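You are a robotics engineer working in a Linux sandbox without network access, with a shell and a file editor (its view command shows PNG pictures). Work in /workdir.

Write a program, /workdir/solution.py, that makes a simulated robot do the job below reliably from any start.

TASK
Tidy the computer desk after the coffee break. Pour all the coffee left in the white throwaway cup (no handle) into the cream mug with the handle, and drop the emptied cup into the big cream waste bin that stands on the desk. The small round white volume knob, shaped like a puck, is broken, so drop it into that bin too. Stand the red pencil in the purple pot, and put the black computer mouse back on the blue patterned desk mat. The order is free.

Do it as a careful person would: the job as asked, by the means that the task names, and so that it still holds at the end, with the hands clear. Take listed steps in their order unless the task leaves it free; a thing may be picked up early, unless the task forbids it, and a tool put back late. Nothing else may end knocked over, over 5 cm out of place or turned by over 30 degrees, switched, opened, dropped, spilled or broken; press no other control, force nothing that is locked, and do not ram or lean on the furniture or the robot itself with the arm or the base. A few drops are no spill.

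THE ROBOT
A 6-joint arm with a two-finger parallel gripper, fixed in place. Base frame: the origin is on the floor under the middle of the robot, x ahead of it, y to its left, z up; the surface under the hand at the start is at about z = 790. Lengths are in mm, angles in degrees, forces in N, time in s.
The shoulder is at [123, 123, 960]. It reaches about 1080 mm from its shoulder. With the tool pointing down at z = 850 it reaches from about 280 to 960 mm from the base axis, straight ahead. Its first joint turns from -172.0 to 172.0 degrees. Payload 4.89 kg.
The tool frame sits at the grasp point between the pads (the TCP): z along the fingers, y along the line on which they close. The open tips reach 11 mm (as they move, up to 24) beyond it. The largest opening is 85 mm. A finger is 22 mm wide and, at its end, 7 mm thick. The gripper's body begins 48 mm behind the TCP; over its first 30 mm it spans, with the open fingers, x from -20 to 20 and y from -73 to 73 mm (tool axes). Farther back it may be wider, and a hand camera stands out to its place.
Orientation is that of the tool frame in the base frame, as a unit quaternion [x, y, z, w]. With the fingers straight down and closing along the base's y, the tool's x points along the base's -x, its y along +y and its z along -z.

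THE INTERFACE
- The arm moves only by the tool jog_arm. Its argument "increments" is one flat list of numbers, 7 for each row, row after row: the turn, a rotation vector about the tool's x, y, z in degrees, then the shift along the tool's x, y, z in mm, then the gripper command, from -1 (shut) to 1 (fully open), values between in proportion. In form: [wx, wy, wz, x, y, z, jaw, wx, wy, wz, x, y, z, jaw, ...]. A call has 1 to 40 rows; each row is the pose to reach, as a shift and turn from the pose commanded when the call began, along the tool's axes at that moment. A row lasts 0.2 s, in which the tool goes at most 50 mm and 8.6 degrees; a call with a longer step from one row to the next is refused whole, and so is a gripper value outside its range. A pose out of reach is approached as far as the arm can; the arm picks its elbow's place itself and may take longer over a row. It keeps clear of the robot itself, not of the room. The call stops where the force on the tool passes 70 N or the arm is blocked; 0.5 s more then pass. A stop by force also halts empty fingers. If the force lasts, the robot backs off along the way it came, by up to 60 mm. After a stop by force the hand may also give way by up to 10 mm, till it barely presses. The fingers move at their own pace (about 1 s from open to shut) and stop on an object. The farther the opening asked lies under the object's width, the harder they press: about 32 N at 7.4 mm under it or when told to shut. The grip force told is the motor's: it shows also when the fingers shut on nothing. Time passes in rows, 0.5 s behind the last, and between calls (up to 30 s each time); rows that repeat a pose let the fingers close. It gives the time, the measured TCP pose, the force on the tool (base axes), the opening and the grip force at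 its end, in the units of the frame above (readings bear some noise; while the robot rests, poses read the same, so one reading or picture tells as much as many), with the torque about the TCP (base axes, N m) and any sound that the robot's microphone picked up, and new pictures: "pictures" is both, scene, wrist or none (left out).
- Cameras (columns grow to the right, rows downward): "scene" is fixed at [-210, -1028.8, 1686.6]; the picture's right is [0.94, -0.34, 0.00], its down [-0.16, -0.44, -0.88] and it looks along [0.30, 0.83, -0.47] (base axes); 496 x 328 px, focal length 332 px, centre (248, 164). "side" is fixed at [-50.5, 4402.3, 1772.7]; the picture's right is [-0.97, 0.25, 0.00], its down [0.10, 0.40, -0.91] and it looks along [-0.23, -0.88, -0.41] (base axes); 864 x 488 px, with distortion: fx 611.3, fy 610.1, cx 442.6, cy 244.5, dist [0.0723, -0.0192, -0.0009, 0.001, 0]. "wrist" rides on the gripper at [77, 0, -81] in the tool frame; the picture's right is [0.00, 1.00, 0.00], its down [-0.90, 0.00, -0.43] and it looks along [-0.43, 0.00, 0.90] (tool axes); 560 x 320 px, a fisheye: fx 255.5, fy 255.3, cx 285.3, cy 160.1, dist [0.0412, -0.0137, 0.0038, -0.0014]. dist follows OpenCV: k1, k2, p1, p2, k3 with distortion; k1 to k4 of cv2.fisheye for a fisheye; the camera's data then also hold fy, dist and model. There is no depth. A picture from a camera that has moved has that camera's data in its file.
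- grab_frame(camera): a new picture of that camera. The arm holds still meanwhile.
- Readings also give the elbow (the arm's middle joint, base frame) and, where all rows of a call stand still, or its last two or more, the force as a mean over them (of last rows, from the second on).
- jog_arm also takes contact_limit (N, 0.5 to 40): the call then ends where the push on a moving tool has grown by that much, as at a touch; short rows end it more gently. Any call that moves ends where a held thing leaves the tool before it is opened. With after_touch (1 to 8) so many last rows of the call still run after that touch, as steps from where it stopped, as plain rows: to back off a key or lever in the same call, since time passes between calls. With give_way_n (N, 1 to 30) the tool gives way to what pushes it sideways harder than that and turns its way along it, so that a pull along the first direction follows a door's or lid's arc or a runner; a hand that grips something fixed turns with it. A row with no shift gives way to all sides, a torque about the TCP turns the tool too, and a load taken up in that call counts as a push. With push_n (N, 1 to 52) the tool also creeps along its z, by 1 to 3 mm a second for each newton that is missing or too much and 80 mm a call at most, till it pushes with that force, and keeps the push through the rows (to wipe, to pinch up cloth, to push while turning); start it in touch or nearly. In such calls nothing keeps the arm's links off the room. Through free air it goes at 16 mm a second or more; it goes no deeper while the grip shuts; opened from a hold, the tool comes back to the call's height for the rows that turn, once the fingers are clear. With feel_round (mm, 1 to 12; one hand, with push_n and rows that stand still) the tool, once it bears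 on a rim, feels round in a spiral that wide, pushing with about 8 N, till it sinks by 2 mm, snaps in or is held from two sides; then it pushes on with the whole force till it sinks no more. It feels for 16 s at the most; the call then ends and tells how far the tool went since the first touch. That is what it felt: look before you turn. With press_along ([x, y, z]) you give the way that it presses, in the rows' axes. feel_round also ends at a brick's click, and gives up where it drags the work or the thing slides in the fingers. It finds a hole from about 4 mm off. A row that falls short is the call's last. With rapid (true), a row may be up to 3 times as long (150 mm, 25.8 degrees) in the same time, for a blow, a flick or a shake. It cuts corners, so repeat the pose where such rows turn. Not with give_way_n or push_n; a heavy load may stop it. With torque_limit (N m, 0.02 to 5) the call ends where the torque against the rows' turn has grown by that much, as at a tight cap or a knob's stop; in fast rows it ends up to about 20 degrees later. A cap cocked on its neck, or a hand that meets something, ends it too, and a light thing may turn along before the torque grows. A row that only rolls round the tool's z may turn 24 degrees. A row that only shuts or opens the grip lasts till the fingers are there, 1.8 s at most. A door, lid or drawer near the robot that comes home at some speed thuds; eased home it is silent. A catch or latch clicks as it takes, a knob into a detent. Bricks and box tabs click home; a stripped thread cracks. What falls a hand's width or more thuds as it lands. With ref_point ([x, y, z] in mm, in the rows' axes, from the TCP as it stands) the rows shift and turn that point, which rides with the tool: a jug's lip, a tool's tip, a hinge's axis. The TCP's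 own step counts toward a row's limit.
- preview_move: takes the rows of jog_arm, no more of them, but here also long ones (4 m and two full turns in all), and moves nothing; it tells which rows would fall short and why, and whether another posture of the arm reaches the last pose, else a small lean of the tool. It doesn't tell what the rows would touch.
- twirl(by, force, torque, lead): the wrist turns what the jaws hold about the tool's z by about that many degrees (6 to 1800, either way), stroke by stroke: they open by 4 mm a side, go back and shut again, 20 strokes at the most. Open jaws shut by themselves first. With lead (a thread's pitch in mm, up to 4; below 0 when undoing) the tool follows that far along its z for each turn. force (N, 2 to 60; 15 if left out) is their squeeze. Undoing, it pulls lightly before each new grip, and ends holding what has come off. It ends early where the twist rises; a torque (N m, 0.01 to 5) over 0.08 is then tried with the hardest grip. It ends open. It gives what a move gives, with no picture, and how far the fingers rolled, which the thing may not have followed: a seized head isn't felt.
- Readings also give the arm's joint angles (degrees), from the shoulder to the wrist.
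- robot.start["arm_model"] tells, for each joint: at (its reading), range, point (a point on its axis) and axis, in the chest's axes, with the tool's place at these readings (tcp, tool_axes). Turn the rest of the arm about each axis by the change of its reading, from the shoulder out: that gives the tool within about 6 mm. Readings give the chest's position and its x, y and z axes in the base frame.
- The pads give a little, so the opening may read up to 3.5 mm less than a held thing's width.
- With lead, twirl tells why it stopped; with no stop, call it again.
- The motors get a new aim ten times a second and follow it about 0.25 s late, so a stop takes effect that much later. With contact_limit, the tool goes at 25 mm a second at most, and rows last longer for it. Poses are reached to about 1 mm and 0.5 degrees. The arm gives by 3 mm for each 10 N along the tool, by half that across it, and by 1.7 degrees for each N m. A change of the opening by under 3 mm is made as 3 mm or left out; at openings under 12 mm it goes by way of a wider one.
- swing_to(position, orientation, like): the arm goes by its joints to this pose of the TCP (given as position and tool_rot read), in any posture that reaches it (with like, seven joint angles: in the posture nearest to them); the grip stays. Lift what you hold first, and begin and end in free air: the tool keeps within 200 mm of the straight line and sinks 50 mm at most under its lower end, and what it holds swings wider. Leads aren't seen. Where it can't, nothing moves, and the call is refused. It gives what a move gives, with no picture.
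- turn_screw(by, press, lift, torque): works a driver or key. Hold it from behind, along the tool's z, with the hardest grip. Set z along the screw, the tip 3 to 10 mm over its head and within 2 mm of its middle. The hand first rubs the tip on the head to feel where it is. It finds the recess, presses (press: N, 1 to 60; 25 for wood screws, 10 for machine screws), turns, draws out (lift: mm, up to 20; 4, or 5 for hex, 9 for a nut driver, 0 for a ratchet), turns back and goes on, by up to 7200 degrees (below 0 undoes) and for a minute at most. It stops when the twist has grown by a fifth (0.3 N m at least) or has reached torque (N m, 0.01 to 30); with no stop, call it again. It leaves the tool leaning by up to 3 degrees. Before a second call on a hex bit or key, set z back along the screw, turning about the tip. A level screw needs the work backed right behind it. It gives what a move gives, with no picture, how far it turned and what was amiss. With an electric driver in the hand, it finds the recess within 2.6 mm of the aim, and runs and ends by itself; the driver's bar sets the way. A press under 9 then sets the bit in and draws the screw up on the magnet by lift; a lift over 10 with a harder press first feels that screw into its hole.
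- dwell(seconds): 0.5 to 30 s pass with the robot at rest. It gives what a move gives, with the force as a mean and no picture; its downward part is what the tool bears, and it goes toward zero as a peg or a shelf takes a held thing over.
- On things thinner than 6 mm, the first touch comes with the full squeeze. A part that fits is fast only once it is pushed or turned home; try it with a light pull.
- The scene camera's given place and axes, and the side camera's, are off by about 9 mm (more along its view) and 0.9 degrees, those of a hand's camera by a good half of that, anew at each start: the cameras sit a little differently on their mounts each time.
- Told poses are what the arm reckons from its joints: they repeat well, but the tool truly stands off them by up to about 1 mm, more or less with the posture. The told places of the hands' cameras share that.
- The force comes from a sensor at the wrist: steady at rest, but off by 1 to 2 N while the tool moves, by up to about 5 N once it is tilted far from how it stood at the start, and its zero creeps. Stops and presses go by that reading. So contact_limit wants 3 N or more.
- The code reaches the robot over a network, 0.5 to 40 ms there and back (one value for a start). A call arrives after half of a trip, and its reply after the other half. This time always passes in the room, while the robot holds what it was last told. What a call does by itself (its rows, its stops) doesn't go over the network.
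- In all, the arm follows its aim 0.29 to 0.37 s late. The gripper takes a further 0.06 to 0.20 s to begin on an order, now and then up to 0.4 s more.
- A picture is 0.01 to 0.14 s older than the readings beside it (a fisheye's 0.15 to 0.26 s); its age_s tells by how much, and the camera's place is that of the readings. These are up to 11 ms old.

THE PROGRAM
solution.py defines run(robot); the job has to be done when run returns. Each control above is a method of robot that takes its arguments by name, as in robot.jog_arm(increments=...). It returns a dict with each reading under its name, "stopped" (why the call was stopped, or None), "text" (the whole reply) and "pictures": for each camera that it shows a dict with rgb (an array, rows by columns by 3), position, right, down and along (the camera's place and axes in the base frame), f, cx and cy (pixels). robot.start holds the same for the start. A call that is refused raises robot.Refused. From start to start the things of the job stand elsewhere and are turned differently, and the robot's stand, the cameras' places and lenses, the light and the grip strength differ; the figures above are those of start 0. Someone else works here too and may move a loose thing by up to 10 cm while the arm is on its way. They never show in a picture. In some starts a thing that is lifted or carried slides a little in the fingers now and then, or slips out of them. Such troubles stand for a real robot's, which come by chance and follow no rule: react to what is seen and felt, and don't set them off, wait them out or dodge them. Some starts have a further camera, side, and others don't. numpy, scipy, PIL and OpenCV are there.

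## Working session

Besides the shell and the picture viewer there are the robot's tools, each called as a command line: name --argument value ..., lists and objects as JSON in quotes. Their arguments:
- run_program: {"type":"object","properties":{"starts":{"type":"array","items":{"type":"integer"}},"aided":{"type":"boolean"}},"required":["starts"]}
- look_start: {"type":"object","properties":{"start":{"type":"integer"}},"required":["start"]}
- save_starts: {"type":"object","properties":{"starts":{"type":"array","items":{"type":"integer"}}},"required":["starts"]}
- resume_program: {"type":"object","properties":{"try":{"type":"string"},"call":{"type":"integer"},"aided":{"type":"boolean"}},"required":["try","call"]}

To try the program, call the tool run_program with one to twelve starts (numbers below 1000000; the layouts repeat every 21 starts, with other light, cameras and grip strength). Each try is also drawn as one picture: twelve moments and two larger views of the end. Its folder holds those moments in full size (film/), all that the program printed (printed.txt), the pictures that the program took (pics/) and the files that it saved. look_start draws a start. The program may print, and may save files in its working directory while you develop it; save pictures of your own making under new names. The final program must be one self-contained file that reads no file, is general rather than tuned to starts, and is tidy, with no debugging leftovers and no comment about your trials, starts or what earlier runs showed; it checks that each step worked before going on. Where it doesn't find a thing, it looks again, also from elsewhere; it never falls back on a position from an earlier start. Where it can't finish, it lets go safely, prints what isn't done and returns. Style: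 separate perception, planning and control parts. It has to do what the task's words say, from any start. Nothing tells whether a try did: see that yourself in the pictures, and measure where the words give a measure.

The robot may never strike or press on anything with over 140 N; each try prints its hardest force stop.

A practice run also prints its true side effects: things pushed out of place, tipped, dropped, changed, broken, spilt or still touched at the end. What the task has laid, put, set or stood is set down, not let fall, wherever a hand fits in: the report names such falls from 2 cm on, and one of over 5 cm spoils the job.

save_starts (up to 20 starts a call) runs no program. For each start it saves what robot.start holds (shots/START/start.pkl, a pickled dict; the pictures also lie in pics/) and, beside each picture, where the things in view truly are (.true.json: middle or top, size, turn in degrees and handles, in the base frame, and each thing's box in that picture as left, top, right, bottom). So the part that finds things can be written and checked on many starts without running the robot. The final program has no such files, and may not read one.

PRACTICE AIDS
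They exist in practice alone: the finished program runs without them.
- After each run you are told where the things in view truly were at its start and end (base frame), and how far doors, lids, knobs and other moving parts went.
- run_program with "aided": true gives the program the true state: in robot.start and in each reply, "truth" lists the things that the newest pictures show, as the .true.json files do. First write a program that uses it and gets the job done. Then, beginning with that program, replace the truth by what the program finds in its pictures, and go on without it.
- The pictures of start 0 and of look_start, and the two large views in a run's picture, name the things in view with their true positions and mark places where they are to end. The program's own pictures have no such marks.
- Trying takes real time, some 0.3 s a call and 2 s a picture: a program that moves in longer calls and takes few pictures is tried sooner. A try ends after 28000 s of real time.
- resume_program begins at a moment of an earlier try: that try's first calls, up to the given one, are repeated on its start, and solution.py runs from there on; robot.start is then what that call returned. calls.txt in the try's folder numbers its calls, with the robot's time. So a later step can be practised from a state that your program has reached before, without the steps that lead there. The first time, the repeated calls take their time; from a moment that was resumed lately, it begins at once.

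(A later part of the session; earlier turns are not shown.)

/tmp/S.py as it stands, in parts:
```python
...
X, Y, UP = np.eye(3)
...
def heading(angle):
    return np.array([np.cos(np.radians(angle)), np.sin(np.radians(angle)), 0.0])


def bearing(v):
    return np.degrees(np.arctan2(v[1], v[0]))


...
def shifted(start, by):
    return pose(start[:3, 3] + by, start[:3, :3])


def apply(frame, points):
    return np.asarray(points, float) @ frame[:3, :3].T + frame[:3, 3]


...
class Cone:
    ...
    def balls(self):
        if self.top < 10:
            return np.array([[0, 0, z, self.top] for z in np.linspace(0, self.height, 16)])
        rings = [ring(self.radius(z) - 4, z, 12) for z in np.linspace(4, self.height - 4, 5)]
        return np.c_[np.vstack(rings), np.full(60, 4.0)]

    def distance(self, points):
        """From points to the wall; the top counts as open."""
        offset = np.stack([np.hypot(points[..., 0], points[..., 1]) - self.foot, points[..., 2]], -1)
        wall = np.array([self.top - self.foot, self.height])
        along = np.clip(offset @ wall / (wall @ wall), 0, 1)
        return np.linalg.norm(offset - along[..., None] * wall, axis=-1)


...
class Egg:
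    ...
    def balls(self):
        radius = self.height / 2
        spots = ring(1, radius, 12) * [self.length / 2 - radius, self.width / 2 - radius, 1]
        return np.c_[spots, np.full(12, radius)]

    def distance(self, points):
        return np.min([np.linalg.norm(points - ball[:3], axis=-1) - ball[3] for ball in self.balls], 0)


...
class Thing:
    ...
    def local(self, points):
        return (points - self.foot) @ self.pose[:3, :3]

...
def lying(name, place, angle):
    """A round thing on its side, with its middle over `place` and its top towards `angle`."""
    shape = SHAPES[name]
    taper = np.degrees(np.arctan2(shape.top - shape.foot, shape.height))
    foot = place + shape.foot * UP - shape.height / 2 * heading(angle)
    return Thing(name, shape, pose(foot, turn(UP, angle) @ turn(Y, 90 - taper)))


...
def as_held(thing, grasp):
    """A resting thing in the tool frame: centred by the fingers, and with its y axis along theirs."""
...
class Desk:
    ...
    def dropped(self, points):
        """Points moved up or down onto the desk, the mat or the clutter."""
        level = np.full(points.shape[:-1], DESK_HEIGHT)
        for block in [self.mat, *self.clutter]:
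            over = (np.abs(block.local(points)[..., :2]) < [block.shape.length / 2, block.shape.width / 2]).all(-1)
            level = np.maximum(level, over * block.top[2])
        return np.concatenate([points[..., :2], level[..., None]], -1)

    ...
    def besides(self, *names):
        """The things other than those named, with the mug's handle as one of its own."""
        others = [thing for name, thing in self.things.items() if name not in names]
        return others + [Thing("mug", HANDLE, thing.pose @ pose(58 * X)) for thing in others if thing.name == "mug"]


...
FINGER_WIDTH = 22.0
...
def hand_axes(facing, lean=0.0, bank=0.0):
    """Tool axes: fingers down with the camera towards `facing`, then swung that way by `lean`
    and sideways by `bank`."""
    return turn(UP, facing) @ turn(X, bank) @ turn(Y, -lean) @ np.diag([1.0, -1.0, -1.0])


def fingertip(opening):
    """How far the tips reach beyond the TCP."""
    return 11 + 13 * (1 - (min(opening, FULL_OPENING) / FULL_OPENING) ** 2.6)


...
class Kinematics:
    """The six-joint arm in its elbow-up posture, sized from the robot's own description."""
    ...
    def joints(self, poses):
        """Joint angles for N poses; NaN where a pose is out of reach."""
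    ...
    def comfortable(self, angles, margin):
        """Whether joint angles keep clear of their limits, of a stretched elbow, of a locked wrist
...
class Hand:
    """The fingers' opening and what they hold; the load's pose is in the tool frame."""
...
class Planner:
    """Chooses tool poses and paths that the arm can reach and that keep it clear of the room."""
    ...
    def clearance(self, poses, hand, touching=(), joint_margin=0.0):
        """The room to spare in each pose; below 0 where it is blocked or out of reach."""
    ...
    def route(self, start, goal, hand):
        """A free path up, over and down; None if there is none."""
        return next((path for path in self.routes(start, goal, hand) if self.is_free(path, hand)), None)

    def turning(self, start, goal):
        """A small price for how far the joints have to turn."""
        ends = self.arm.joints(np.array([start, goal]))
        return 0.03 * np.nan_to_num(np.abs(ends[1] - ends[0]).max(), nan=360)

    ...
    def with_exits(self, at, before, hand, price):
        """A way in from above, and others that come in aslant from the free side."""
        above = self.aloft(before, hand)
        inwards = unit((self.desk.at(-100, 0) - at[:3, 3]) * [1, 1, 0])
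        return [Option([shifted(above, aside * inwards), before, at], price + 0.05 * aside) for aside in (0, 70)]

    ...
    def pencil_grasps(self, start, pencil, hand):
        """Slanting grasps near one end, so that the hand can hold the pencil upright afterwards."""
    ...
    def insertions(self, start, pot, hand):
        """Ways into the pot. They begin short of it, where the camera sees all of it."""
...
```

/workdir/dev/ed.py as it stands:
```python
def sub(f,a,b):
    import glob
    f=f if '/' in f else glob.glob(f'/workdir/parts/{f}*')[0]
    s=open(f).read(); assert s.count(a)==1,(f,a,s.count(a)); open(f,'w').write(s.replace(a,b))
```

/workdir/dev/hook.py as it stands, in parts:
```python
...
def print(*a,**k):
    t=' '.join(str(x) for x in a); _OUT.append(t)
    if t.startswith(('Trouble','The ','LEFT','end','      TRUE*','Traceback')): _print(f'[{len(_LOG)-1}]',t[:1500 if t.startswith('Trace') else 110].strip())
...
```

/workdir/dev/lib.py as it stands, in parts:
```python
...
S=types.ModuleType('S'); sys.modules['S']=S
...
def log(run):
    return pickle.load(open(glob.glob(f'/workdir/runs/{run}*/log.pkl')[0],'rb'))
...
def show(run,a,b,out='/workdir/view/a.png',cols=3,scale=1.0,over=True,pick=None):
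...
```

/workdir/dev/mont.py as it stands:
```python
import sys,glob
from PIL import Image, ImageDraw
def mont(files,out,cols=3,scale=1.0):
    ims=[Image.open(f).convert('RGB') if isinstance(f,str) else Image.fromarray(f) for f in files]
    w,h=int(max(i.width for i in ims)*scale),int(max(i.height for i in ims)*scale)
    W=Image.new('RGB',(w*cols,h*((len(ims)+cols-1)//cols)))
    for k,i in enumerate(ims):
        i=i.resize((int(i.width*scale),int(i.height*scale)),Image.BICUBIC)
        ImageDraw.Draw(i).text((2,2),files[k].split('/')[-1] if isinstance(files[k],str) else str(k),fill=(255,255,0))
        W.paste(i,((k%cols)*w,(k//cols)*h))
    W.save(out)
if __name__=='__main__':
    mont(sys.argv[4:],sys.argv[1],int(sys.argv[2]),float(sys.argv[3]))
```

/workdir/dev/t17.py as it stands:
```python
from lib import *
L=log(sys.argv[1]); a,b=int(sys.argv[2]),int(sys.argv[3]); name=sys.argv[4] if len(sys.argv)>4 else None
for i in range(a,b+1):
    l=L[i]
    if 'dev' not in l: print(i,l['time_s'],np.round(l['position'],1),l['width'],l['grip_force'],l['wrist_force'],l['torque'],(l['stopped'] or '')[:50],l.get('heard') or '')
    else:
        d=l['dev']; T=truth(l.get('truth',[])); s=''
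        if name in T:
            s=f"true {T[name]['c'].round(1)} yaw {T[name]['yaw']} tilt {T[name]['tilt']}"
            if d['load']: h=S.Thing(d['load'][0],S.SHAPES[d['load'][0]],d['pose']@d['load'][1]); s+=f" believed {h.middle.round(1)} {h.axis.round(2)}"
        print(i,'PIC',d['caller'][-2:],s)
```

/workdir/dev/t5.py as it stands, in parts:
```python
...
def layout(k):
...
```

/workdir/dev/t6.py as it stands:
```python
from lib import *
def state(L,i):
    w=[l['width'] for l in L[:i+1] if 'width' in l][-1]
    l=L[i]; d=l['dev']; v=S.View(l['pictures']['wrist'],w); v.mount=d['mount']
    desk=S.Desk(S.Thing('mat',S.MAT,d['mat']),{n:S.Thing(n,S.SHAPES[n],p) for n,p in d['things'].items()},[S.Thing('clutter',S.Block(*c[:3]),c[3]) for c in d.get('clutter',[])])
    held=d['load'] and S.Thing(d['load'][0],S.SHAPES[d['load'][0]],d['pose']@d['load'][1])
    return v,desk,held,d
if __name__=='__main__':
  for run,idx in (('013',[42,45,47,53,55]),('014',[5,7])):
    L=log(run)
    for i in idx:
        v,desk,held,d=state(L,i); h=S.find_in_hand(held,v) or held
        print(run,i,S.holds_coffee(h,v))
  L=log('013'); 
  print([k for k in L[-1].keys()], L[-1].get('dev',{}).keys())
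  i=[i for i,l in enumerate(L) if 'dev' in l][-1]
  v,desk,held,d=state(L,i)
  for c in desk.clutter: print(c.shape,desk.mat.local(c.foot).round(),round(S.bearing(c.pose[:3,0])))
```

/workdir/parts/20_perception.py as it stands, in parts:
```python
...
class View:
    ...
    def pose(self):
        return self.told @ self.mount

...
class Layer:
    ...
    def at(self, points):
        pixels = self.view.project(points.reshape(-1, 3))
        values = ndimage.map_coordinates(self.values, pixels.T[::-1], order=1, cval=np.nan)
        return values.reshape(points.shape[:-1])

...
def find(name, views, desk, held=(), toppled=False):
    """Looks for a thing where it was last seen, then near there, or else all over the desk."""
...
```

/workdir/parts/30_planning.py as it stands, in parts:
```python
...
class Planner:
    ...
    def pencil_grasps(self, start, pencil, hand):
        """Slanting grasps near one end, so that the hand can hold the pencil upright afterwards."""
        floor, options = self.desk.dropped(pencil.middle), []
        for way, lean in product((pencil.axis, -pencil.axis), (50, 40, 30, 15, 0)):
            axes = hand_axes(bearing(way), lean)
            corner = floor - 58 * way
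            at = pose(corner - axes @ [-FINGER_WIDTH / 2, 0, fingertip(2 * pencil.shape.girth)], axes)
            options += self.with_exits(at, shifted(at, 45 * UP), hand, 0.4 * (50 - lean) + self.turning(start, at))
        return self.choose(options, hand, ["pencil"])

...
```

run_program --starts '[7,24,25,26,27,28,29,30]' --aided true

```text
start 7: the program ran to its end; ended at 263 s after 108 calls; force stops 0; side effects: none; picture: runs/019_start7/film.png
truly, at the start (base frame, mm): mixing cup middle [480.0, 210.0, 833.0], turned 180.0 degrees; mug middle [540.0, 32.0, 840.0], turned -90.0 degrees; cream waste bin top [514.0, -538.0, 793.0], turned 1.0 degrees; volume knob middle [560.0, 530.0, 807.0], turned 180.0 degrees; pencil middle [450.0, 430.0, 797.0], turned -90.0 degrees; printed pot top [570.0, 350.0, 797.0], turned 180.0 degrees; fan test stand middle [-959.0, 3494.0, 893.0], turned 0.0 degrees; computer mouse middle [531.0, -311.0, 808.0], turned 162.0 degrees; desk mat middle [545.0, 180.0, 791.0], turned 180.0 degrees
truly, at the end (base frame, mm): mixing cup middle [476.0, -519.0, 834.0], turned 88.0 degrees; mug middle [540.0, 32.0, 840.0], turned -90.0 degrees; cream waste bin top [514.0, -540.0, 793.0], turned 0.0 degrees; volume knob middle [557.0, -510.0, 815.0], turned -69.0 degrees; pencil middle [567.0, 331.0, 882.0], turned 79.0 degrees; printed pot top [570.0, 350.0, 797.0], turned 180.0 degrees; fan test stand middle [-959.0, 3494.0, 893.0], turned 0.0 degrees; computer mouse middle [543.0, -180.0, 811.0], turned 90.0 degrees; desk mat middle [545.0, 180.0, 791.0], turned 180.0 degrees; wrist rest middle [445.0, 0.0, 799.0], turned 180.0 degrees; desk speaker middle [830.0, -180.0, 850.0], turned -90.0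 degrees; desk speaker middle [740.0, -420.0, 850.0], turned -90.0 degrees; keyboard middle [675.0, 80.0, 808.0], turned -90.0 degrees; cream waste bin middle [514.0, -540.0, 908.0], turned 0.0 degrees; standing desk top top [550.0, 0.0, 790.0], turned -90.0 degrees; monitor middle [874.0, 30.0, 1062.0], turned -90.0 degrees
truly, parts that move: drive dock copy button slides from 0 (shut) to 4 (open) mm: -0 at the start, -0 to -0 on the way, -0 at the end; computer power switch turns from 0 (shut) to 44 (open) degrees: -0 at the start, -0 to -0 on the way, -0 at the end; middle computer fan turns from 0 (shut) to 360 (open) degrees: 0 at the start, 0 to 0 on the way, 0 at the end; top computer fan turns from 0 (shut) to 360 (open) degrees: 0 at the start, 0 to 0 on the way, 0 at the end
[108] LEFT []
[108] end t 263.0 calls 109 real 462

start 24: the program ran to its end; ended at 267 s after 110 calls; force stops 0; side effects: none; picture: runs/019_start24/film.png
truly, at the start (base frame, mm): mixing cup middle [520.0, 216.0, 833.0], turned -180.0 degrees; mug middle [581.0, 39.0, 840.0], turned -90.0 degrees; volume knob middle [598.0, 537.0, 807.0], turned -180.0 degrees; pencil middle [488.0, 436.0, 797.0], turned -90.0 degrees; printed pot top [609.0, 357.0, 797.0], turned -180.0 degrees; fan test stand middle [-909.0, 3444.0, 893.0], turned 0.0 degrees; computer mouse middle [710.0, -320.0, 808.0], turned 77.0 degrees; desk mat middle [585.0, 187.0, 791.0], turned -180.0 degrees
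truly, at the end (base frame, mm): mixing cup middle [572.0, -587.0, 825.0], turned 120.0 degrees; mug middle [581.0, 39.0, 840.0], turned -90.0 degrees; volume knob middle [544.0, -536.0, 808.0], turned 68.0 degrees; pencil middle [609.0, 377.0, 881.0], turned -92.0 degrees; printed pot top [609.0, 357.0, 797.0], turned -180.0 degrees; fan test stand middle [-909.0, 3444.0, 893.0], turned 0.0 degrees; computer mouse middle [577.0, -173.0, 811.0], turned 91.0 degrees; desk mat middle [585.0, 187.0, 791.0], turned -180.0 degrees; wrist rest middle [486.0, 6.0, 799.0], turned -180.0 degrees; desk speaker middle [880.0, -230.0, 850.0], turned -90.0 degrees; keyboard middle [716.0, 88.0, 808.0], turned -90.0 degrees; standing desk top top [600.0, -50.0, 790.0], turned -90.0 degrees; monitor middle [924.0, -20.0, 1062.0], turned -90.0 degrees; desk speaker middle [790.0, -470.0, 850.0], turned -90.0 degrees; cream waste bin middle [567.0, -556.0, 908.0], turned -28.0 degrees
truly, parts that move: drive dock copy button slides from 0 (shut) to 4 (open) mm: -0 at the start, -0 to -0 on the way, -0 at the end; computer power switch turns from 0 (shut) to 44 (open) degrees: -0 at the start, -0 to -0 on the way, -0 at the end; middle computer fan turns from 0 (shut) to 360 (open) degrees: 0 at the start, 0 to 0 on the way, 0 at the end; small printer file dial turns from 0 (shut) to 120 (open) degrees: 0 at the start, 0 to 0 on the way, 0 at the end; top computer fan turns from 0 (shut) to 360 (open) degrees: 0 at the start, 0 to 0 on the way, 0 at the end; bottom computer fan turns from 0 (shut) to 360 (open) degrees: 0 at the start, 0 to 0 on the way, 0 at the end
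[110] LEFT []
[110] end t 267.4 calls 111 real 451

start 25: the program ran to its end; ended at 272 s after 121 calls; force stops 0; side effects: none; picture: runs/019_start25/film.png
truly, at the start (base frame, mm): mixing cup middle [530.0, 210.0, 833.0], turned -180.0 degrees; mug middle [590.0, 32.0, 840.0], turned -90.0 degrees; volume knob middle [610.0, 530.0, 807.0], turned -180.0 degrees; pencil middle [500.0, 430.0, 797.0], turned -90.0 degrees; printed pot top [620.0, 350.0, 797.0], turned -180.0 degrees; fan test stand middle [-910.0, 3494.0, 893.0], turned 0.0 degrees; computer mouse middle [686.0, -309.0, 808.0], turned 85.0 degrees; desk mat middle [595.0, 180.0, 791.0], turned -180.0 degrees
truly, at the end (base frame, mm): mixing cup middle [506.0, -519.0, 834.0], turned 24.0 degrees; mug middle [590.0, 32.0, 840.0], turned -90.0 degrees; volume knob middle [581.0, -533.0, 815.0], turned -82.0 degrees; pencil middle [638.0, 313.0, 797.0], turned -170.0 degrees; printed pot top [620.0, 350.0, 797.0], turned 180.0 degrees; fan test stand middle [-910.0, 3494.0, 893.0], turned 0.0 degrees; computer mouse middle [585.0, -179.0, 811.0], turned 91.0 degrees; desk mat middle [595.0, 180.0, 791.0], turned 180.0 degrees; wrist rest middle [495.0, 0.0, 799.0], turned 180.0 degrees; desk speaker middle [880.0, -180.0, 850.0], turned -90.0 degrees; desk speaker middle [790.0, -420.0, 850.0], turned -90.0 degrees; keyboard middle [725.0, 80.0, 808.0], turned -90.0 degrees; cream waste bin middle [526.0, -533.0, 908.0], turned 99.0 degrees; standing desk top top [600.0, 0.0, 790.0], turned -90.0 degrees; monitor middle [924.0, 30.0, 1062.0], turned -90.0 degrees
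truly, parts that move: drive dock copy button slides from 0 (shut) to 4 (open) mm: -0 at the start, -0 to -0 on the way, -0 at the end; middle computer fan turns from 0 (shut) to 360 (open) degrees: 0 at the start, 0 to 0 on the way, 0 at the end; top computer fan turns from 0 (shut) to 360 (open) degrees: 0 at the start, 0 to 0 on the way, 0 at the end; computer power switch turns from 0 (shut) to 44 (open) degrees: -0 at the start, -0 to -0 on the way, -0 at the end; small printer file dial turns from 0 (shut) to 120 (open) degrees: 0 at the start, 0 to 0 on the way, 0 at the end
[75] Trouble: the pencil slipped out of the fingers.
[93] Trouble: the pencil slipped out of the fingers.
[97] Trouble: there is no free way.
[98] Trouble: there is no free way.
[99] Trouble: there is no free way.
[121] LEFT ['stand the pencil in the pot']
[121] end t 272.4 calls 122 real 464

start 26: the program ran to its end; ended at 263 s after 108 calls; force stops 0; side effects: none; picture: runs/019_start26/film.png
truly, at the start (base frame, mm): mixing cup middle [580.0, 210.0, 833.0], turned 180.0 degrees; mug middle [640.0, 32.0, 840.0], turned -90.0 degrees; cream waste bin top [640.0, -530.0, 793.0], turned -58.0 degrees; volume knob middle [660.0, 530.0, 807.0], turned 180.0 degrees; pencil middle [550.0, 430.0, 797.0], turned -90.0 degrees; printed pot top [670.0, 350.0, 797.0], turned 180.0 degrees; fan test stand middle [-859.0, 3494.0, 893.0], turned 0.0 degrees; computer mouse middle [671.0, -325.0, 808.0], turned 110.0 degrees; desk mat middle [645.0, 180.0, 791.0], turned 180.0 degrees
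truly, at the end (base frame, mm): mixing cup middle [640.0, -492.0, 834.0], turned 93.0 degrees; mug middle [640.0, 32.0, 840.0], turned -90.0 degrees; cream waste bin top [640.0, -531.0, 793.0], turned -58.0 degrees; volume knob middle [621.0, -563.0, 808.0], turned -176.0 degrees; pencil middle [670.0, 330.0, 881.0], turned 91.0 degrees; printed pot top [670.0, 350.0, 797.0], turned 180.0 degrees; fan test stand middle [-859.0, 3494.0, 893.0], turned 0.0 degrees; computer mouse middle [645.0, -180.0, 811.0], turned 90.0 degrees; desk mat middle [645.0, 180.0, 791.0], turned 180.0 degrees; wrist rest middle [545.0, 0.0, 799.0], turned 180.0 degrees; desk speaker middle [930.0, -180.0, 850.0], turned -90.0 degrees; desk speaker middle [840.0, -420.0, 850.0], turned -90.0 degrees; keyboard middle [775.0, 80.0, 808.0], turned -90.0 degrees; cream waste bin middle [640.0, -531.0, 908.0], turned -58.0 degrees; standing desk top top [650.0, 0.0, 790.0], turned -90.0 degrees; monitor middle [974.0, 30.0, 1062.0], turned -90.0 degrees
truly, parts that move: drive dock copy button slides from 0 (shut) to 4 (open) mm: -0 at the start, -0 to -0 on the way, -0 at the end; computer power switch turns from 0 (shut) to 44 (open) degrees: -0 at the start, -0 to -0 on the way, -0 at the end; middle computer fan turns from 0 (shut) to 360 (open) degrees: 0 at the start, 0 to 0 on the way, 0 at the end; top computer fan turns from 0 (shut) to 360 (open) degrees: 0 at the start, 0 to 0 on the way, 0 at the end
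[108] LEFT []
[108] end t 263.1 calls 109 real 444

start 27: the program ran to its end; ended at 259 s after 108 calls; force stops 0; side effects: none; picture: runs/019_start27/film.png
truly, at the start (base frame, mm): mixing cup middle [530.0, 160.0, 833.0], turned -180.0 degrees; mug middle [590.0, -18.0, 840.0], turned -90.0 degrees; volume knob middle [610.0, 480.0, 807.0], turned -180.0 degrees; pencil middle [500.0, 380.0, 797.0], turned -90.0 degrees; printed pot top [620.0, 300.0, 797.0], turned -180.0 degrees; fan test stand middle [-910.0, 3444.0, 893.0], turned 0.0 degrees; computer mouse middle [690.0, -344.0, 808.0], turned 80.0 degrees; desk mat middle [595.0, 130.0, 791.0], turned -180.0 degrees
truly, at the end (base frame, mm): mixing cup middle [520.0, -512.0, 834.0], turned -105.0 degrees; mug middle [590.0, -18.0, 840.0], turned -90.0 degrees; volume knob middle [569.0, -578.0, 815.0], turned 51.0 degrees; printed pot top [620.0, 300.0, 797.0], turned -180.0 degrees; fan test stand middle [-910.0, 3444.0, 893.0], turned 0.0 degrees; computer mouse middle [595.0, -232.0, 811.0], turned 90.0 degrees; desk mat middle [595.0, 130.0, 791.0], turned -180.0 degrees; wrist rest middle [495.0, -50.0, 799.0], turned -180.0 degrees; desk speaker middle [880.0, -230.0, 850.0], turned -90.0 degrees; cream waste bin middle [525.0, -545.0, 908.0], turned 72.0 degrees; desk speaker middle [790.0, -470.0, 850.0], turned -90.0 degrees; keyboard middle [725.0, 30.0, 808.0], turned -90.0 degrees; standing desk top top [600.0, -50.0, 790.0], turned -90.0 degrees; monitor middle [924.0, -20.0, 1062.0], turned -90.0 degrees
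truly, parts that move: drive dock copy button slides from 0 (shut) to 4 (open) mm: -0 at the start, -0 to -0 on the way, -0 at the end; middle computer fan turns from 0 (shut) to 360 (open) degrees: 0 at the start, 0 to 0 on the way, 0 at the end; top computer fan turns from 0 (shut) to 360 (open) degrees: 0 at the start, 0 to 0 on the way, 0 at the end; small printer file dial turns from 0 (shut) to 120 (open) degrees: 0 at the start, 0 to 0 on the way, 0 at the end; bottom computer fan turns from 0 (shut) to 360 (open) degrees: 0 at the start, 0 to 0 on the way, 0 at the end; small printer door turns from 0 (shut) to 110 (open) degrees: 0 at the start, 0 to 0 on the way, 0 at the end; computer power switch turns from 0 (shut) to 44 (open) degrees: -0 at the start, -0 to -0 on the way, -0 at the end
[108] LEFT []
[108] end t 259.3 calls 109 real 452

start 28: the program ran to its end; ended at 266 s after 108 calls; force stops 0; side effects: none; picture: runs/019_start28/film.png
truly, at the start (base frame, mm): mixing cup middle [480.0, 210.0, 833.0], turned 180.0 degrees; mug middle [540.0, 32.0, 840.0], turned -90.0 degrees; cream waste bin top [514.0, -538.0, 793.0], turned 1.0 degrees; volume knob middle [560.0, 530.0, 807.0], turned 180.0 degrees; pencil middle [450.0, 430.0, 797.0], turned -90.0 degrees; printed pot top [570.0, 350.0, 797.0], turned 180.0 degrees; fan test stand middle [-959.0, 3494.0, 893.0], turned 0.0 degrees; computer mouse middle [531.0, -311.0, 808.0], turned 162.0 degrees; desk mat middle [545.0, 180.0, 791.0], turned 180.0 degrees; monitor middle [874.0, 30.0, 1062.0], turned -90.0 degrees; wrist rest middle [445.0, 0.0, 799.0], turned 180.0 degrees
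truly, at the end (base frame, mm): mixing cup middle [515.0, -505.0, 834.0], turned -63.0 degrees; mug middle [540.0, 32.0, 840.0], turned -90.0 degrees; cream waste bin top [514.0, -540.0, 793.0], turned 0.0 degrees; volume knob middle [566.0, -517.0, 815.0], turned -72.0 degrees; pencil middle [560.0, 335.0, 881.0], turned 56.0 degrees; printed pot top [570.0, 350.0, 797.0], turned 180.0 degrees; fan test stand middle [-959.0, 3494.0, 893.0], turned 0.0 degrees; computer mouse middle [534.0, -181.0, 811.0], turned 90.0 degrees; desk mat middle [545.0, 180.0, 791.0], turned 180.0 degrees; wrist rest middle [445.0, 0.0, 799.0], turned 180.0 degrees; desk speaker middle [830.0, -180.0, 850.0], turned -90.0 degrees; desk speaker middle [740.0, -420.0, 850.0], turned -90.0 degrees; keyboard middle [675.0, 80.0, 808.0], turned -90.0 degrees; cream waste bin middle [514.0, -540.0, 908.0], turned 0.0 degrees; standing desk top top [550.0, 0.0, 790.0], turned -90.0 degrees; monitor middle [874.0, 30.0, 1062.0], turned -90.0 degrees
truly, parts that move: drive dock copy button slides from 0 (shut) to 4 (open) mm: -0 at the start, -0 to -0 on the way, -0 at the end; computer power switch turns from 0 (shut) to 44 (open) degrees: -0 at the start, -0 to -0 on the way, -0 at the end; middle computer fan turns from 0 (shut) to 360 (open) degrees: 0 at the start, 0 to 0 on the way, 0 at the end; top computer fan turns from 0 (shut) to 360 (open) degrees: 0 at the start, 0 to 0 on the way, 0 at the end
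[108] LEFT []
[108] end t 265.9 calls 109 real 462

start 29: the program ran to its end; ended at 327 s after 142 calls; force stops 0; side effects: none; picture: runs/019_start29/film.png
truly, at the start (base frame, mm): mixing cup middle [530.0, 260.0, 833.0], turned -180.0 degrees; mug middle [590.0, 82.0, 840.0], turned -90.0 degrees; cream waste bin top [571.0, -460.0, 793.0], turned 88.0 degrees; volume knob middle [610.0, 580.0, 807.0], turned -180.0 degrees; pencil middle [500.0, 480.0, 797.0], turned -90.0 degrees; printed pot top [620.0, 400.0, 797.0], turned -180.0 degrees; fan test stand middle [-910.0, 3544.0, 893.0], turned 0.0 degrees; computer mouse middle [670.0, -248.0, 808.0], turned -90.0 degrees; desk mat middle [595.0, 230.0, 791.0], turned -180.0 degrees
truly, at the end (base frame, mm): mixing cup middle [586.0, -487.0, 825.0], turned -62.0 degrees; mug middle [590.0, 82.0, 840.0], turned -90.0 degrees; volume knob middle [603.0, -418.0, 808.0], turned 171.0 degrees; pencil middle [621.0, 419.0, 881.0], turned -90.0 degrees; printed pot top [620.0, 400.0, 797.0], turned 180.0 degrees; fan test stand middle [-910.0, 3544.0, 893.0], turned 0.0 degrees; computer mouse middle [585.0, -130.0, 811.0], turned -90.0 degrees; desk mat middle [595.0, 230.0, 791.0], turned -180.0 degrees; wrist rest middle [495.0, 50.0, 799.0], turned -180.0 degrees; desk speaker middle [880.0, -130.0, 850.0], turned -90.0 degrees; cream waste bin middle [571.0, -460.0, 908.0], turned 88.0 degrees; desk speaker middle [790.0, -370.0, 850.0], turned -90.0 degrees; keyboard middle [725.0, 130.0, 808.0], turned -90.0 degrees; standing desk top top [600.0, 50.0, 790.0], turned -90.0 degrees; monitor middle [924.0, 80.0, 1062.0], turned -90.0 degrees
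truly, parts that move: drive dock copy button slides from 0 (shut) to 4 (open) mm: -0 at the start, -0 to -0 on the way, -0 at the end; computer power switch turns from 0 (shut) to 44 (open) degrees: -0 at the start, -0 to -0 on the way, -0 at the end; middle computer fan turns from 0 (shut) to 360 (open) degrees: 0 at the start, 0 to 0 on the way, 0 at the end; top computer fan turns from 0 (shut) to 360 (open) degrees: 0 at the start, 0 to 0 on the way, 0 at the end
[23] Trouble: the knob slipped out of the fingers.
[118] Trouble: the mouse slipped out of the fingers.
[142] LEFT []
[142] end t 327.2 calls 143 real 539

start 30: the program ran to its end; ended at 261 s after 108 calls; force stops 0; side effects: none; picture: runs/019_start30/film.png
truly, at the start (base frame, mm): mixing cup middle [580.0, 210.0, 833.0], turned 180.0 degrees; mug middle [640.0, 32.0, 840.0], turned -90.0 degrees; volume knob middle [660.0, 530.0, 807.0], turned 180.0 degrees; pencil middle [550.0, 430.0, 797.0], turned -90.0 degrees; printed pot top [670.0, 350.0, 797.0], turned 180.0 degrees; fan test stand middle [-859.0, 3494.0, 893.0], turned 0.0 degrees; computer mouse middle [576.0, -358.0, 808.0], turned 163.0 degrees; desk mat middle [645.0, 180.0, 791.0], turned 180.0 degrees
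truly, at the end (base frame, mm): mixing cup middle [610.0, -528.0, 834.0], turned -13.0 degrees; mug middle [640.0, 32.0, 840.0], turned -90.0 degrees; volume knob middle [591.0, -577.0, 808.0], turned -157.0 degrees; pencil middle [670.0, 330.0, 881.0], turned 90.0 degrees; printed pot top [670.0, 350.0, 797.0], turned 180.0 degrees; fan test stand middle [-859.0, 3494.0, 893.0], turned 0.0 degrees; computer mouse middle [644.0, -181.0, 811.0], turned 90.0 degrees; desk mat middle [645.0, 180.0, 791.0], turned 180.0 degrees; wrist rest middle [545.0, 0.0, 799.0], turned 180.0 degrees; desk speaker middle [930.0, -180.0, 850.0], turned -90.0 degrees; desk speaker middle [840.0, -420.0, 850.0], turned -90.0 degrees; keyboard middle [775.0, 80.0, 808.0], turned -90.0 degrees; standing desk top top [650.0, 0.0, 790.0], turned -90.0 degrees; monitor middle [974.0, 30.0, 1062.0], turned -90.0 degrees; cream waste bin middle [638.0, -560.0, 908.0], turned -175.0 degrees
truly, parts that move: drive dock copy button slides from 0 (shut) to 4 (open) mm: -0 at the start, -0 to -0 on the way, -0 at the end; computer power switch turns from 0 (shut) to 44 (open) degrees: -0 at the start, -0 to -0 on the way, -0 at the end; middle computer fan turns from 0 (shut) to 360 (open) degrees: 0 at the start, 0 to 0 on the way, 0 at the end; top computer fan turns from 0 (shut) to 360 (open) degrees: 0 at the start, 0 to 0 on the way, 0 at the end; bottom computer fan turns from 0 (shut) to 360 (open) degrees: 0 at the start, 0 to 0 on the way, 0 at the end
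[108] LEFT []
[108] end t 260.7 calls 109 real 454
```

```bash
cd /workdir/dev; python3 t17.py 019_start25 72 100 pencil; python3 -c "
from lib import *
show('019_start25',88,100,cols=2)"
```

```text
72 181.0 [499.  495.3 816.9] 7.8 38.8 [-1.5, 0.8, 1.1] [-0.15, -0.06, -0.02]  
73 182.1 [499.1 495.3 816.9] 7.8 38.9 [-1.1, 0.6, 1.4] [-0.11, -0.06, -0.02]  
74 184.3 [499.1 495.2 861.5] 7.8 39.0 [-0.5, 0.6, -1.0] [-0.17, -0.09, 0.02]  
75 186.1 [499.8 495.7 990. ] 0.0 30.2 [-0.3, 0.9, -1.1] [-0.23, -0.05, -0.03] stopped in row 6: the held thing left the tool; th 
76 187.6 [499.9 495.7 989.8] 31.8 0.0 [0.0, 0.8, -1.0] [-0.2, -0.03, -0.05]  
77 190.1 [ 525.6  520.9 1032.2] 31.8 0.1 [-0.4, 0.2, -0.5] [-0.07, -0.06, 0.01]  
78 PIC ['after_slip', 'look_at'] true [501. 450. 797.] yaw -89.0 tilt 18
79 191.1 [ 525.5  520.9 1032.3] 31.8 0.0 [0.1, 0.2, -0.4] [-0.07, 0.0, -0.01]  
80 193.6 [ 499.5  516.  1001.4] 31.8 0.0 [-0.4, 0.7, -1.0] [-0.19, -0.07, 0.0]  
81 PIC ['<genexpr>', 'close_in'] true [501. 450. 797.] yaw -89.0 tilt 18
82 196.2 [499.4 515.5 861.8] 31.8 0.0 [-0.2, 0.5, -0.6] [-0.15, -0.05, -0.03]  
83 PIC ['<genexpr>', 'close_in'] true [501. 450. 797.] yaw -89.0 tilt 18
84 199.2 [500.5 515.7 820.9] 31.8 0.0 [0.1, 0.4, -0.6] [-0.12, -0.04, -0.06]  
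85 PIC ['<genexpr>', 'close_in'] true [501. 450. 797.] yaw -89.0 tilt 18
86 201.3 [499.6 515.3 816.2] 31.8 0.2 [0.5, 0.9, -0.2] [-0.15, -0.02, -0.06] stopped in row 7: the force on the tool changed by 
87 202.9 [499.6 515.3 816.2] 31.8 0.1 [0.4, 0.6, -0.6] [-0.14, 0.01, -0.08]  
88 204.4 [500.  515.4 816.7] 6.3 38.4 [0.1, 0.3, -0.8] [-0.18, -0.03, -0.05]  
89 205.5 [500.  515.4 816.7] 6.3 38.3 [-0.1, 0.4, -0.7] [-0.15, -0.04, -0.04]  
90 207.8 [499.7 516.2 861.9] 6.3 38.3 [-0.1, 0.4, -0.9] [-0.15, -0.05, -0.04]  
91 210.2 [ 498.7  515.7 1001.6] 6.3 38.0 [-0.2, 0.4, -1.4] [-0.21, -0.05, -0.04]  
92 PIC ['stand_in_pot', 'watch'] true [500. 450. 982.] yaw -89.0 tilt 21 believed [500.6 446.9 981.7] [ 0.03 -1.    0.  ]
93 216.5 [ 619.   228.8 1103.1] 0.0 31.7 [0.1, -0.4, 1.4] [-0.07, -0.03, 0.05] stopped in row 29: the held thing left the tool; t thud
94 218.0 [ 619.   228.8 1103.2] 31.8 0.2 [0.3, 0.0, 1.4] [-0.1, -0.01, 0.08]  
95 222.1 [ 525.6  274.6 1032.4] 31.8 0.0 [0.3, 1.3, 0.2] [-0.12, 0.08, -0.11]  
96 PIC ['after_slip', 'look_at'] true [638. 313. 797.] yaw -170.0 tilt 126
97 223.1 [ 525.6  274.6 1032.4] 31.8 0.1 [0.1, 1.0, 0.1] [-0.08, 0.06, -0.09]  
98 224.0 [ 525.6  274.6 1032.4] 31.8 0.1 [-0.2, 1.1, 0.4] [-0.09, 0.04, -0.1]  
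99 224.9 [ 525.6  274.6 1032.4] 31.8 0.2 [0.2, 0.9, 0.4] [-0.07, 0.09, -0.1]  
100 226.7 [ 525.6  274.6 1032.4] 31.8 0.1 [-0.1, 1.2, 0.0] [-0.11, 0.03, -0.1]  
```

View /workdir/view/a.png

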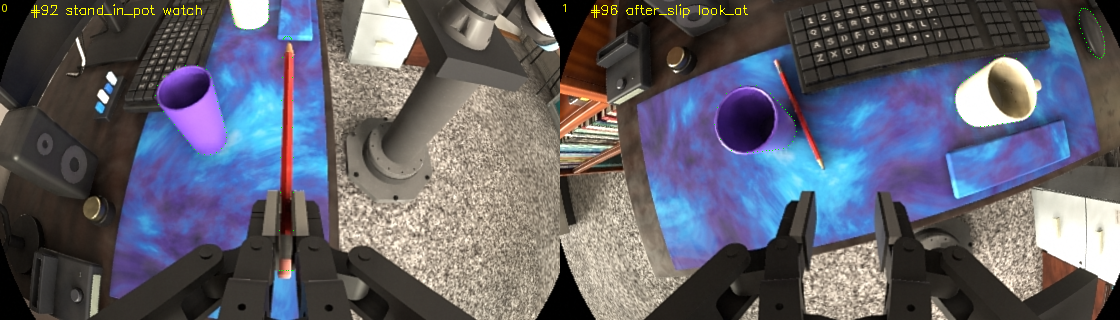

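```bash
cd /workdir/dev; cat t14.py; cat > t21.py <<'E'
from lib import *
from t6 import state
L=log('019_start25'); v,desk,held,d=state(L,96)
K=S.Kinematics(L[0]); print(K.limits,K.base)
p=S.find('pencil',[v],desk); desk.things['pencil']=p; print(p.middle,p.axis)
P=S.Planner(K,desk); hand=S.Hand(31.4); floor=desk.dropped(p.middle)
for way in (p.axis,-p.axis):
  for lean in (60,50,40,30,15,0,-15,-30):
    axes=S.hand_axes(S.bearing(way),lean); at=S.pose(floor-58*way-axes@[-11,0,S.fingertip(7.4)],axes)
    q=K.joints(at[None]); print(round(S.bearing(way)),lean,q.round(),K.comfortable(q,2),P.clearance(at[None],hand,['pencil']).round())
E
python3 t21.py
```

```text
from lib import *
import t5
rng=np.random.default_rng(int(sys.argv[1])); names=sys.argv[3:]
for it in range(int(sys.argv[2])):
    k=int(rng.integers(21)); s,D=t5.layout(k); n=names[it%len(names)]; th=D.things[n]
    for _ in range(200):
        d=rng.uniform(50,100)*S.heading(rng.uniform(0,360)); new=th.moved(S.pose(d))
        b=S.apply(new.pose,new.shape.balls[:,:3]); r=new.shape.balls[:,3]
        room=min((o.distance(b)-r).min() for o in D.besides(n)+D.clutter+S.Planner(None,D).furniture)
        loc=D.mat.local(b)
        if room>20 and loc[:,0].min()>-165 and loc[:,1].max()<460: break
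    else: continue
    D.things[n]=new.moved(S.pose(D.dropped(new.middle)-D.dropped(th.middle)-d)); out=t5.whole(s,D)
    parts=out.split(' | '); low=[p for p in parts if 'FAIL' in p or (' c' in p and p.split(' c')[-1].split()[0].lstrip('-').isdigit() and int(p.split(' c')[-1].split()[0])<5)]
    print(k,n,D.mat.local(new.middle).round()[:2],round(room),low,flush=True) if low else print('.',end='',flush=True)
[[-170.  170.]
 [ -95.  112.]
 [   2.  164.]
 [ -66.  273.]
 [-170.  170.]
 [-175.  175.]] [ 6.02e+01 -1.00e-01  9.60e+02]
[632.45534678 312.8776716  796.7       ] [9.86007921e-01 1.66698469e-01 2.22044097e-16]
10 60 [[  22.   49.  131.  239.  101. -174.]] [False] [-inf]
10 50 [[  22.   40.  131.  221.   99. -172.]] [False] [-inf]
10 40 [[  21.   34.  129.  202.   97. -172.]] [False] [-inf]
10 30 [[  20.   29.  125.  184.   95. -171.]] [False] [-inf]
10 15 [[  18.   27.  116.  158.   92. -171.]] [False] [-inf]
10 0 [[  17.   30.  104.  134.   90. -172.]] [False] [-inf]
10 -15 [[  17.   36.   91.  112.   88. -173.]] [False] [-inf]
10 -30 [[  16.   44.   76.   91.   87. -174.]] [False] [-inf]
-170 60 [[15. nan nan nan 86.  3.]] [False] [-inf]
-170 50 [[15. nan nan nan 86.  3.]] [False] [-inf]
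-170 40 [[15. 66. 33. 59. 87.  4.]] [ True] [-39.]
-170 30 [[15. 56. 51. 77. 87.  5.]] [ True] [-9.]
-170 15 [[ 16.  46.  71. 102.  88.   6.]] [ True] [-10.]
-170 0 [[ 16.  39.  87. 126.  90.   7.]] [ True] [-10.]
-170 -15 [[ 17.  36. 100. 151.  92.   7.]] [ True] [-30.]
-170 -30 [[ 18.  37. 110. 177.  94.   7.]] [ True] [-34.]
```

```bash
cd /workdir/dev; cat t5.py; cat > t22.py <<'E'
from lib import *
import t5
rng=np.random.default_rng(int(sys.argv[1])); bad=0; t0=time.time()
for it in range(int(sys.argv[2])):
    k=int(rng.integers(21)); s,D=t5.layout(k); K=S.Kinematics(s); D.things.pop('cup'); D.things.pop('knob')
    for _ in range(500):
        near=it%2
        c=D.things['pot'].foot+rng.uniform(33,90)*S.heading(rng.uniform(0,360)) if near else D.at(rng.uniform(-130,130),rng.uniform(0,400))
        p=S.lying('pencil',D.dropped(c),rng.uniform(0,360)); b=S.apply(p.pose,p.shape.balls[:,:3])
        if min((o.distance(b)-4).min() for o in D.besides('pencil')+D.clutter)>0 and D.mat.local(b)[:,0].min()>-185: break
    D.things['pencil']=p; P=S.Planner(K,D); start=S.pose(D.at(-80,150,250),S.hand_axes(200,10)); hand=S.Hand(31.4)
    G=P.pencil_grasps(start,p,hand); why='grasp'
    for g in G[:8]:
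        why='route'
        if P.route(start,g.stations[0],hand) is None: continue
        h=S.Hand(7.4,S.as_held(p,g.stations[-1])); I=P.insertions(g.stations[0],D.things['pot'],h); why='insert'
        if any(P.route(g.stations[0],i.stations[0],h) is not None for i in I[:8]): why=None
        break
    if why: bad+=1; print(k,why,D.mat.local(p.middle).round()[:2],round(S.bearing(p.axis)),'potdist',round(np.linalg.norm(np.cross(D.things['pot'].foot-p.middle,p.axis))),flush=True)
print(bad,'bad',round(time.time()-t0))
E
python3 t22.py 1 80
```

```text
# offline planning of the whole job on true layouts
from lib import *
def layout(k):
    s=pickle.load(open(f'/workdir/shots/{k}/start.pkl','rb')); T={}
    for j in (k,k+21):
      for c in ('wrist','scene','side'):
        try: T={**truth(json.load(open(f'/workdir/shots/{j}/pics/000_{c}.true.json'))['things']),**T}
        except FileNotFoundError: pass
    D=S.Desk(S.Thing('mat',S.MAT,S.pose([*T['mat']['c'][:2],790],S.turn(S.UP,S.wrap(T['mat']['yaw'],90)))))
    for n in S.SHAPES:
        if n not in T:
            if n=='bin':
                v=S.View(s['pictures']['wrist'],85); th=S.find('bin',[v],D)
                if th: D.things[n]=th
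                else: D.things[n]=S.standing('bin',D.at(-20,-700)); print('   no bin')
            else: print('   missing',n)
            continue
        p=D.dropped(T[n]['c'])
        D.things[n]=S.lying(n,p,T[n]['yaw']) if n=='pencil' else S.standing(n,p,T[n]['yaw'])
    D.clutter=[S.Thing('clutter',S.Block(88,446,28),D.mat.pose@S.pose([104,-96,3])),S.Thing('clutter',S.Block(74,254,12),D.mat.pose@S.pose([-100,-180,3]))]
    return s,D
def desc(P,at,hand,touch=()):
    q=P.arm.joints(at[None])[0]; z=at[:3,2]; f=S.bearing(np.cross(S.UP,at[:3,1]))
    return f"f{f%360:.0f} l{np.degrees(np.arcsin(z@S.heading(f))):.0f} b{np.degrees(np.arcsin(at[2,1])):.0f} c{P.clearance(at[None],hand,touch)[0]:.0f}"
def whole(s,D,quiet=False):
    P=S.Planner(S.Kinematics(s),D); cur=S.pose(s['position'],S.Rotation.from_quat(s['tool_rot']).as_matrix()); out=[]; t0=time.time()
    def go(tag,opts,hand,touch=(),show=True):
        nonlocal cur
        for i,o in enumerate(opts[:8]):
            p=P.route(cur,o.stations[0],hand)
            if p is not None:
                if show or i: out.append(f"{tag}{'*'*i} {desc(P,o.stations[-1],hand,touch)}")
                cur=o.stations[0]; return o.stations
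        out.append(f'{tag} FAIL({len(opts)})'); raise StopIteration
    try:
        things=D.things; D.things={}
        for spot,f in S.SURVEY: go('look',P.viewpoints(cur,D.at(*spot),430,S.Hand(),facing=f),S.Hand(),show=False)
        D.things=things
        def take(n,fn):
            nonlocal cur
            th=D.things[n]; h=S.Hand(min(2*th.shape.girth+24,85)); st=go(n,fn(th,h),h,[n]); del D.things[n]; cur=S.shifted(st[-1],35*S.UP) if n=='cup' else st[0]
            return S.Hand(2*th.shape.girth,S.as_held(th,st[-1])),st[-1]
        def drop(n,h):
            b=D.things['bin']; go('lookbin',P.viewpoints(cur,b.middle,447,h,slant=45),h,show=False); go('drop',P.drops(cur,b,h),h)
            go('lookin',P.viewpoints(cur,b.top,190,S.Hand()),S.Hand(),show=False)
        h,g=take('knob',lambda th,h:P.top_grasps(cur,th,h)); drop('knob',h)
        h,g=take('cup',lambda th,h:P.side_grasps(th,D.things['mug'],h)); oo=P.pours(cur,D.things['mug'],h); f=S.bearing((oo[0].stations[3]@h.load.pose)[:3,0]) if oo else None; out.append(f'pour {f and round(f%360)}')
        if f is None: out.append('FAIL'); raise StopIteration
        cur=P.pouring(D.things['mug'],h,f,[30])[0]; drop('cup',h)
        h,g=take('pencil',lambda th,h:P.pencil_grasps(cur,th,h)); st=go('ins',P.insertions(cur,D.things['pot'],h),h); cur=st[-1]
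        go('lookpot',P.viewpoints(cur,D.things['pot'].top,220,S.Hand(30),slant=35),S.Hand(30),show=False)
        h,g=take('mouse',lambda th,h:P.top_grasps(cur,th,h)); st=go('set',P.set_downs(cur,h,g),h); out.append(str(np.round(D.mat.local(h.load.moved(st[-1]).middle))))
    except StopIteration: pass
    return ' | '.join(out)+f' {time.time()-t0:.0f}s'
if __name__=='__main__':
  for k in map(int,sys.argv[1:]):
    s,D=layout(k); b=np.round(D.mat.local(D.things['bin'].foot))[:2]; print(k,b,whole(s,D),flush=True)
2 insert [120. 290.] -165 potdist 92
10 grasp [ 84. 136.] 14 potdist 47
15 insert [-11.  25.] -129 potdist 64
0 grasp [ 44. 130.] 23 potdist 45
10 insert [-18. 347.] -132 potdist 151
12 insert [123. 250.] -110 potdist 65
3 insert [-29. 317.] -142 potdist 148
5 grasp [114. 172.] 132 potdist 68
10 insert [ 84. 298.] 46 potdist 47
9 bad 15
```

```bash
cd /workdir/dev; cat > /tmp/e.py <<'E'
import sys; sys.path.insert(0,'/workdir/dev')
from ed import sub
sub('30','''        for way, lean in product((pencil.axis, -pencil.axis), (50, 40, 30, 15, 0)):
            axes = hand_axes(bearing(way), lean)
            corner = floor - 58 * way
            at = pose(corner - axes @ [-FINGER_WIDTH / 2, 0, fingertip(2 * pencil.shape.girth)], axes)
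            options += self.with_exits(at, shifted(at, 45 * UP), hand, 0.4 * (50 - lean) + self.turning(start, at))
''','''        ways, leans = (pencil.axis, -pencil.axis), (50, 40, 30, 15, 0)
        for way, askew, farther, lean in product(ways, (0, -14, 14), (0, 12), leans):
            axes = hand_axes(bearing(way) + askew, lean)
            corner = floor - (58 + farther) * way
            at = pose(corner - axes @ [-FINGER_WIDTH / 2, 0, fingertip(2 * pencil.shape.girth)], axes)
            price = 0.02 * (50 - lean) ** 2 + 0.6 * abs(askew) + 0.5 * farther + self.turning(start, at)
            options += self.with_exits(at, shifted(at, 45 * UP), hand, price)
''')
E
python3 /tmp/e.py; sed -i 's/if why: bad+=1; print(k,why,/if why: bad+=1; print(k,why,G and t5.desc(P,g.stations[-1],hand,["pencil"]),/' t22.py; python3 t22.py 1 250
```

```text
2 insert f185 l0 b0 c7 [117. 194.] 19 potdist 8
18 insert f268 l0 b0 c35 [-16.  19.] 88 potdist 36
9 insert f168 l0 b0 c10 [120. 217.] -12 potdist 65
4 insert f7 l0 b0 c12 [128. 280.] 21 potdist 67
7 insert f171 l0 b0 c4 [122. 165.] 171 potdist 10
5 bad 66
```

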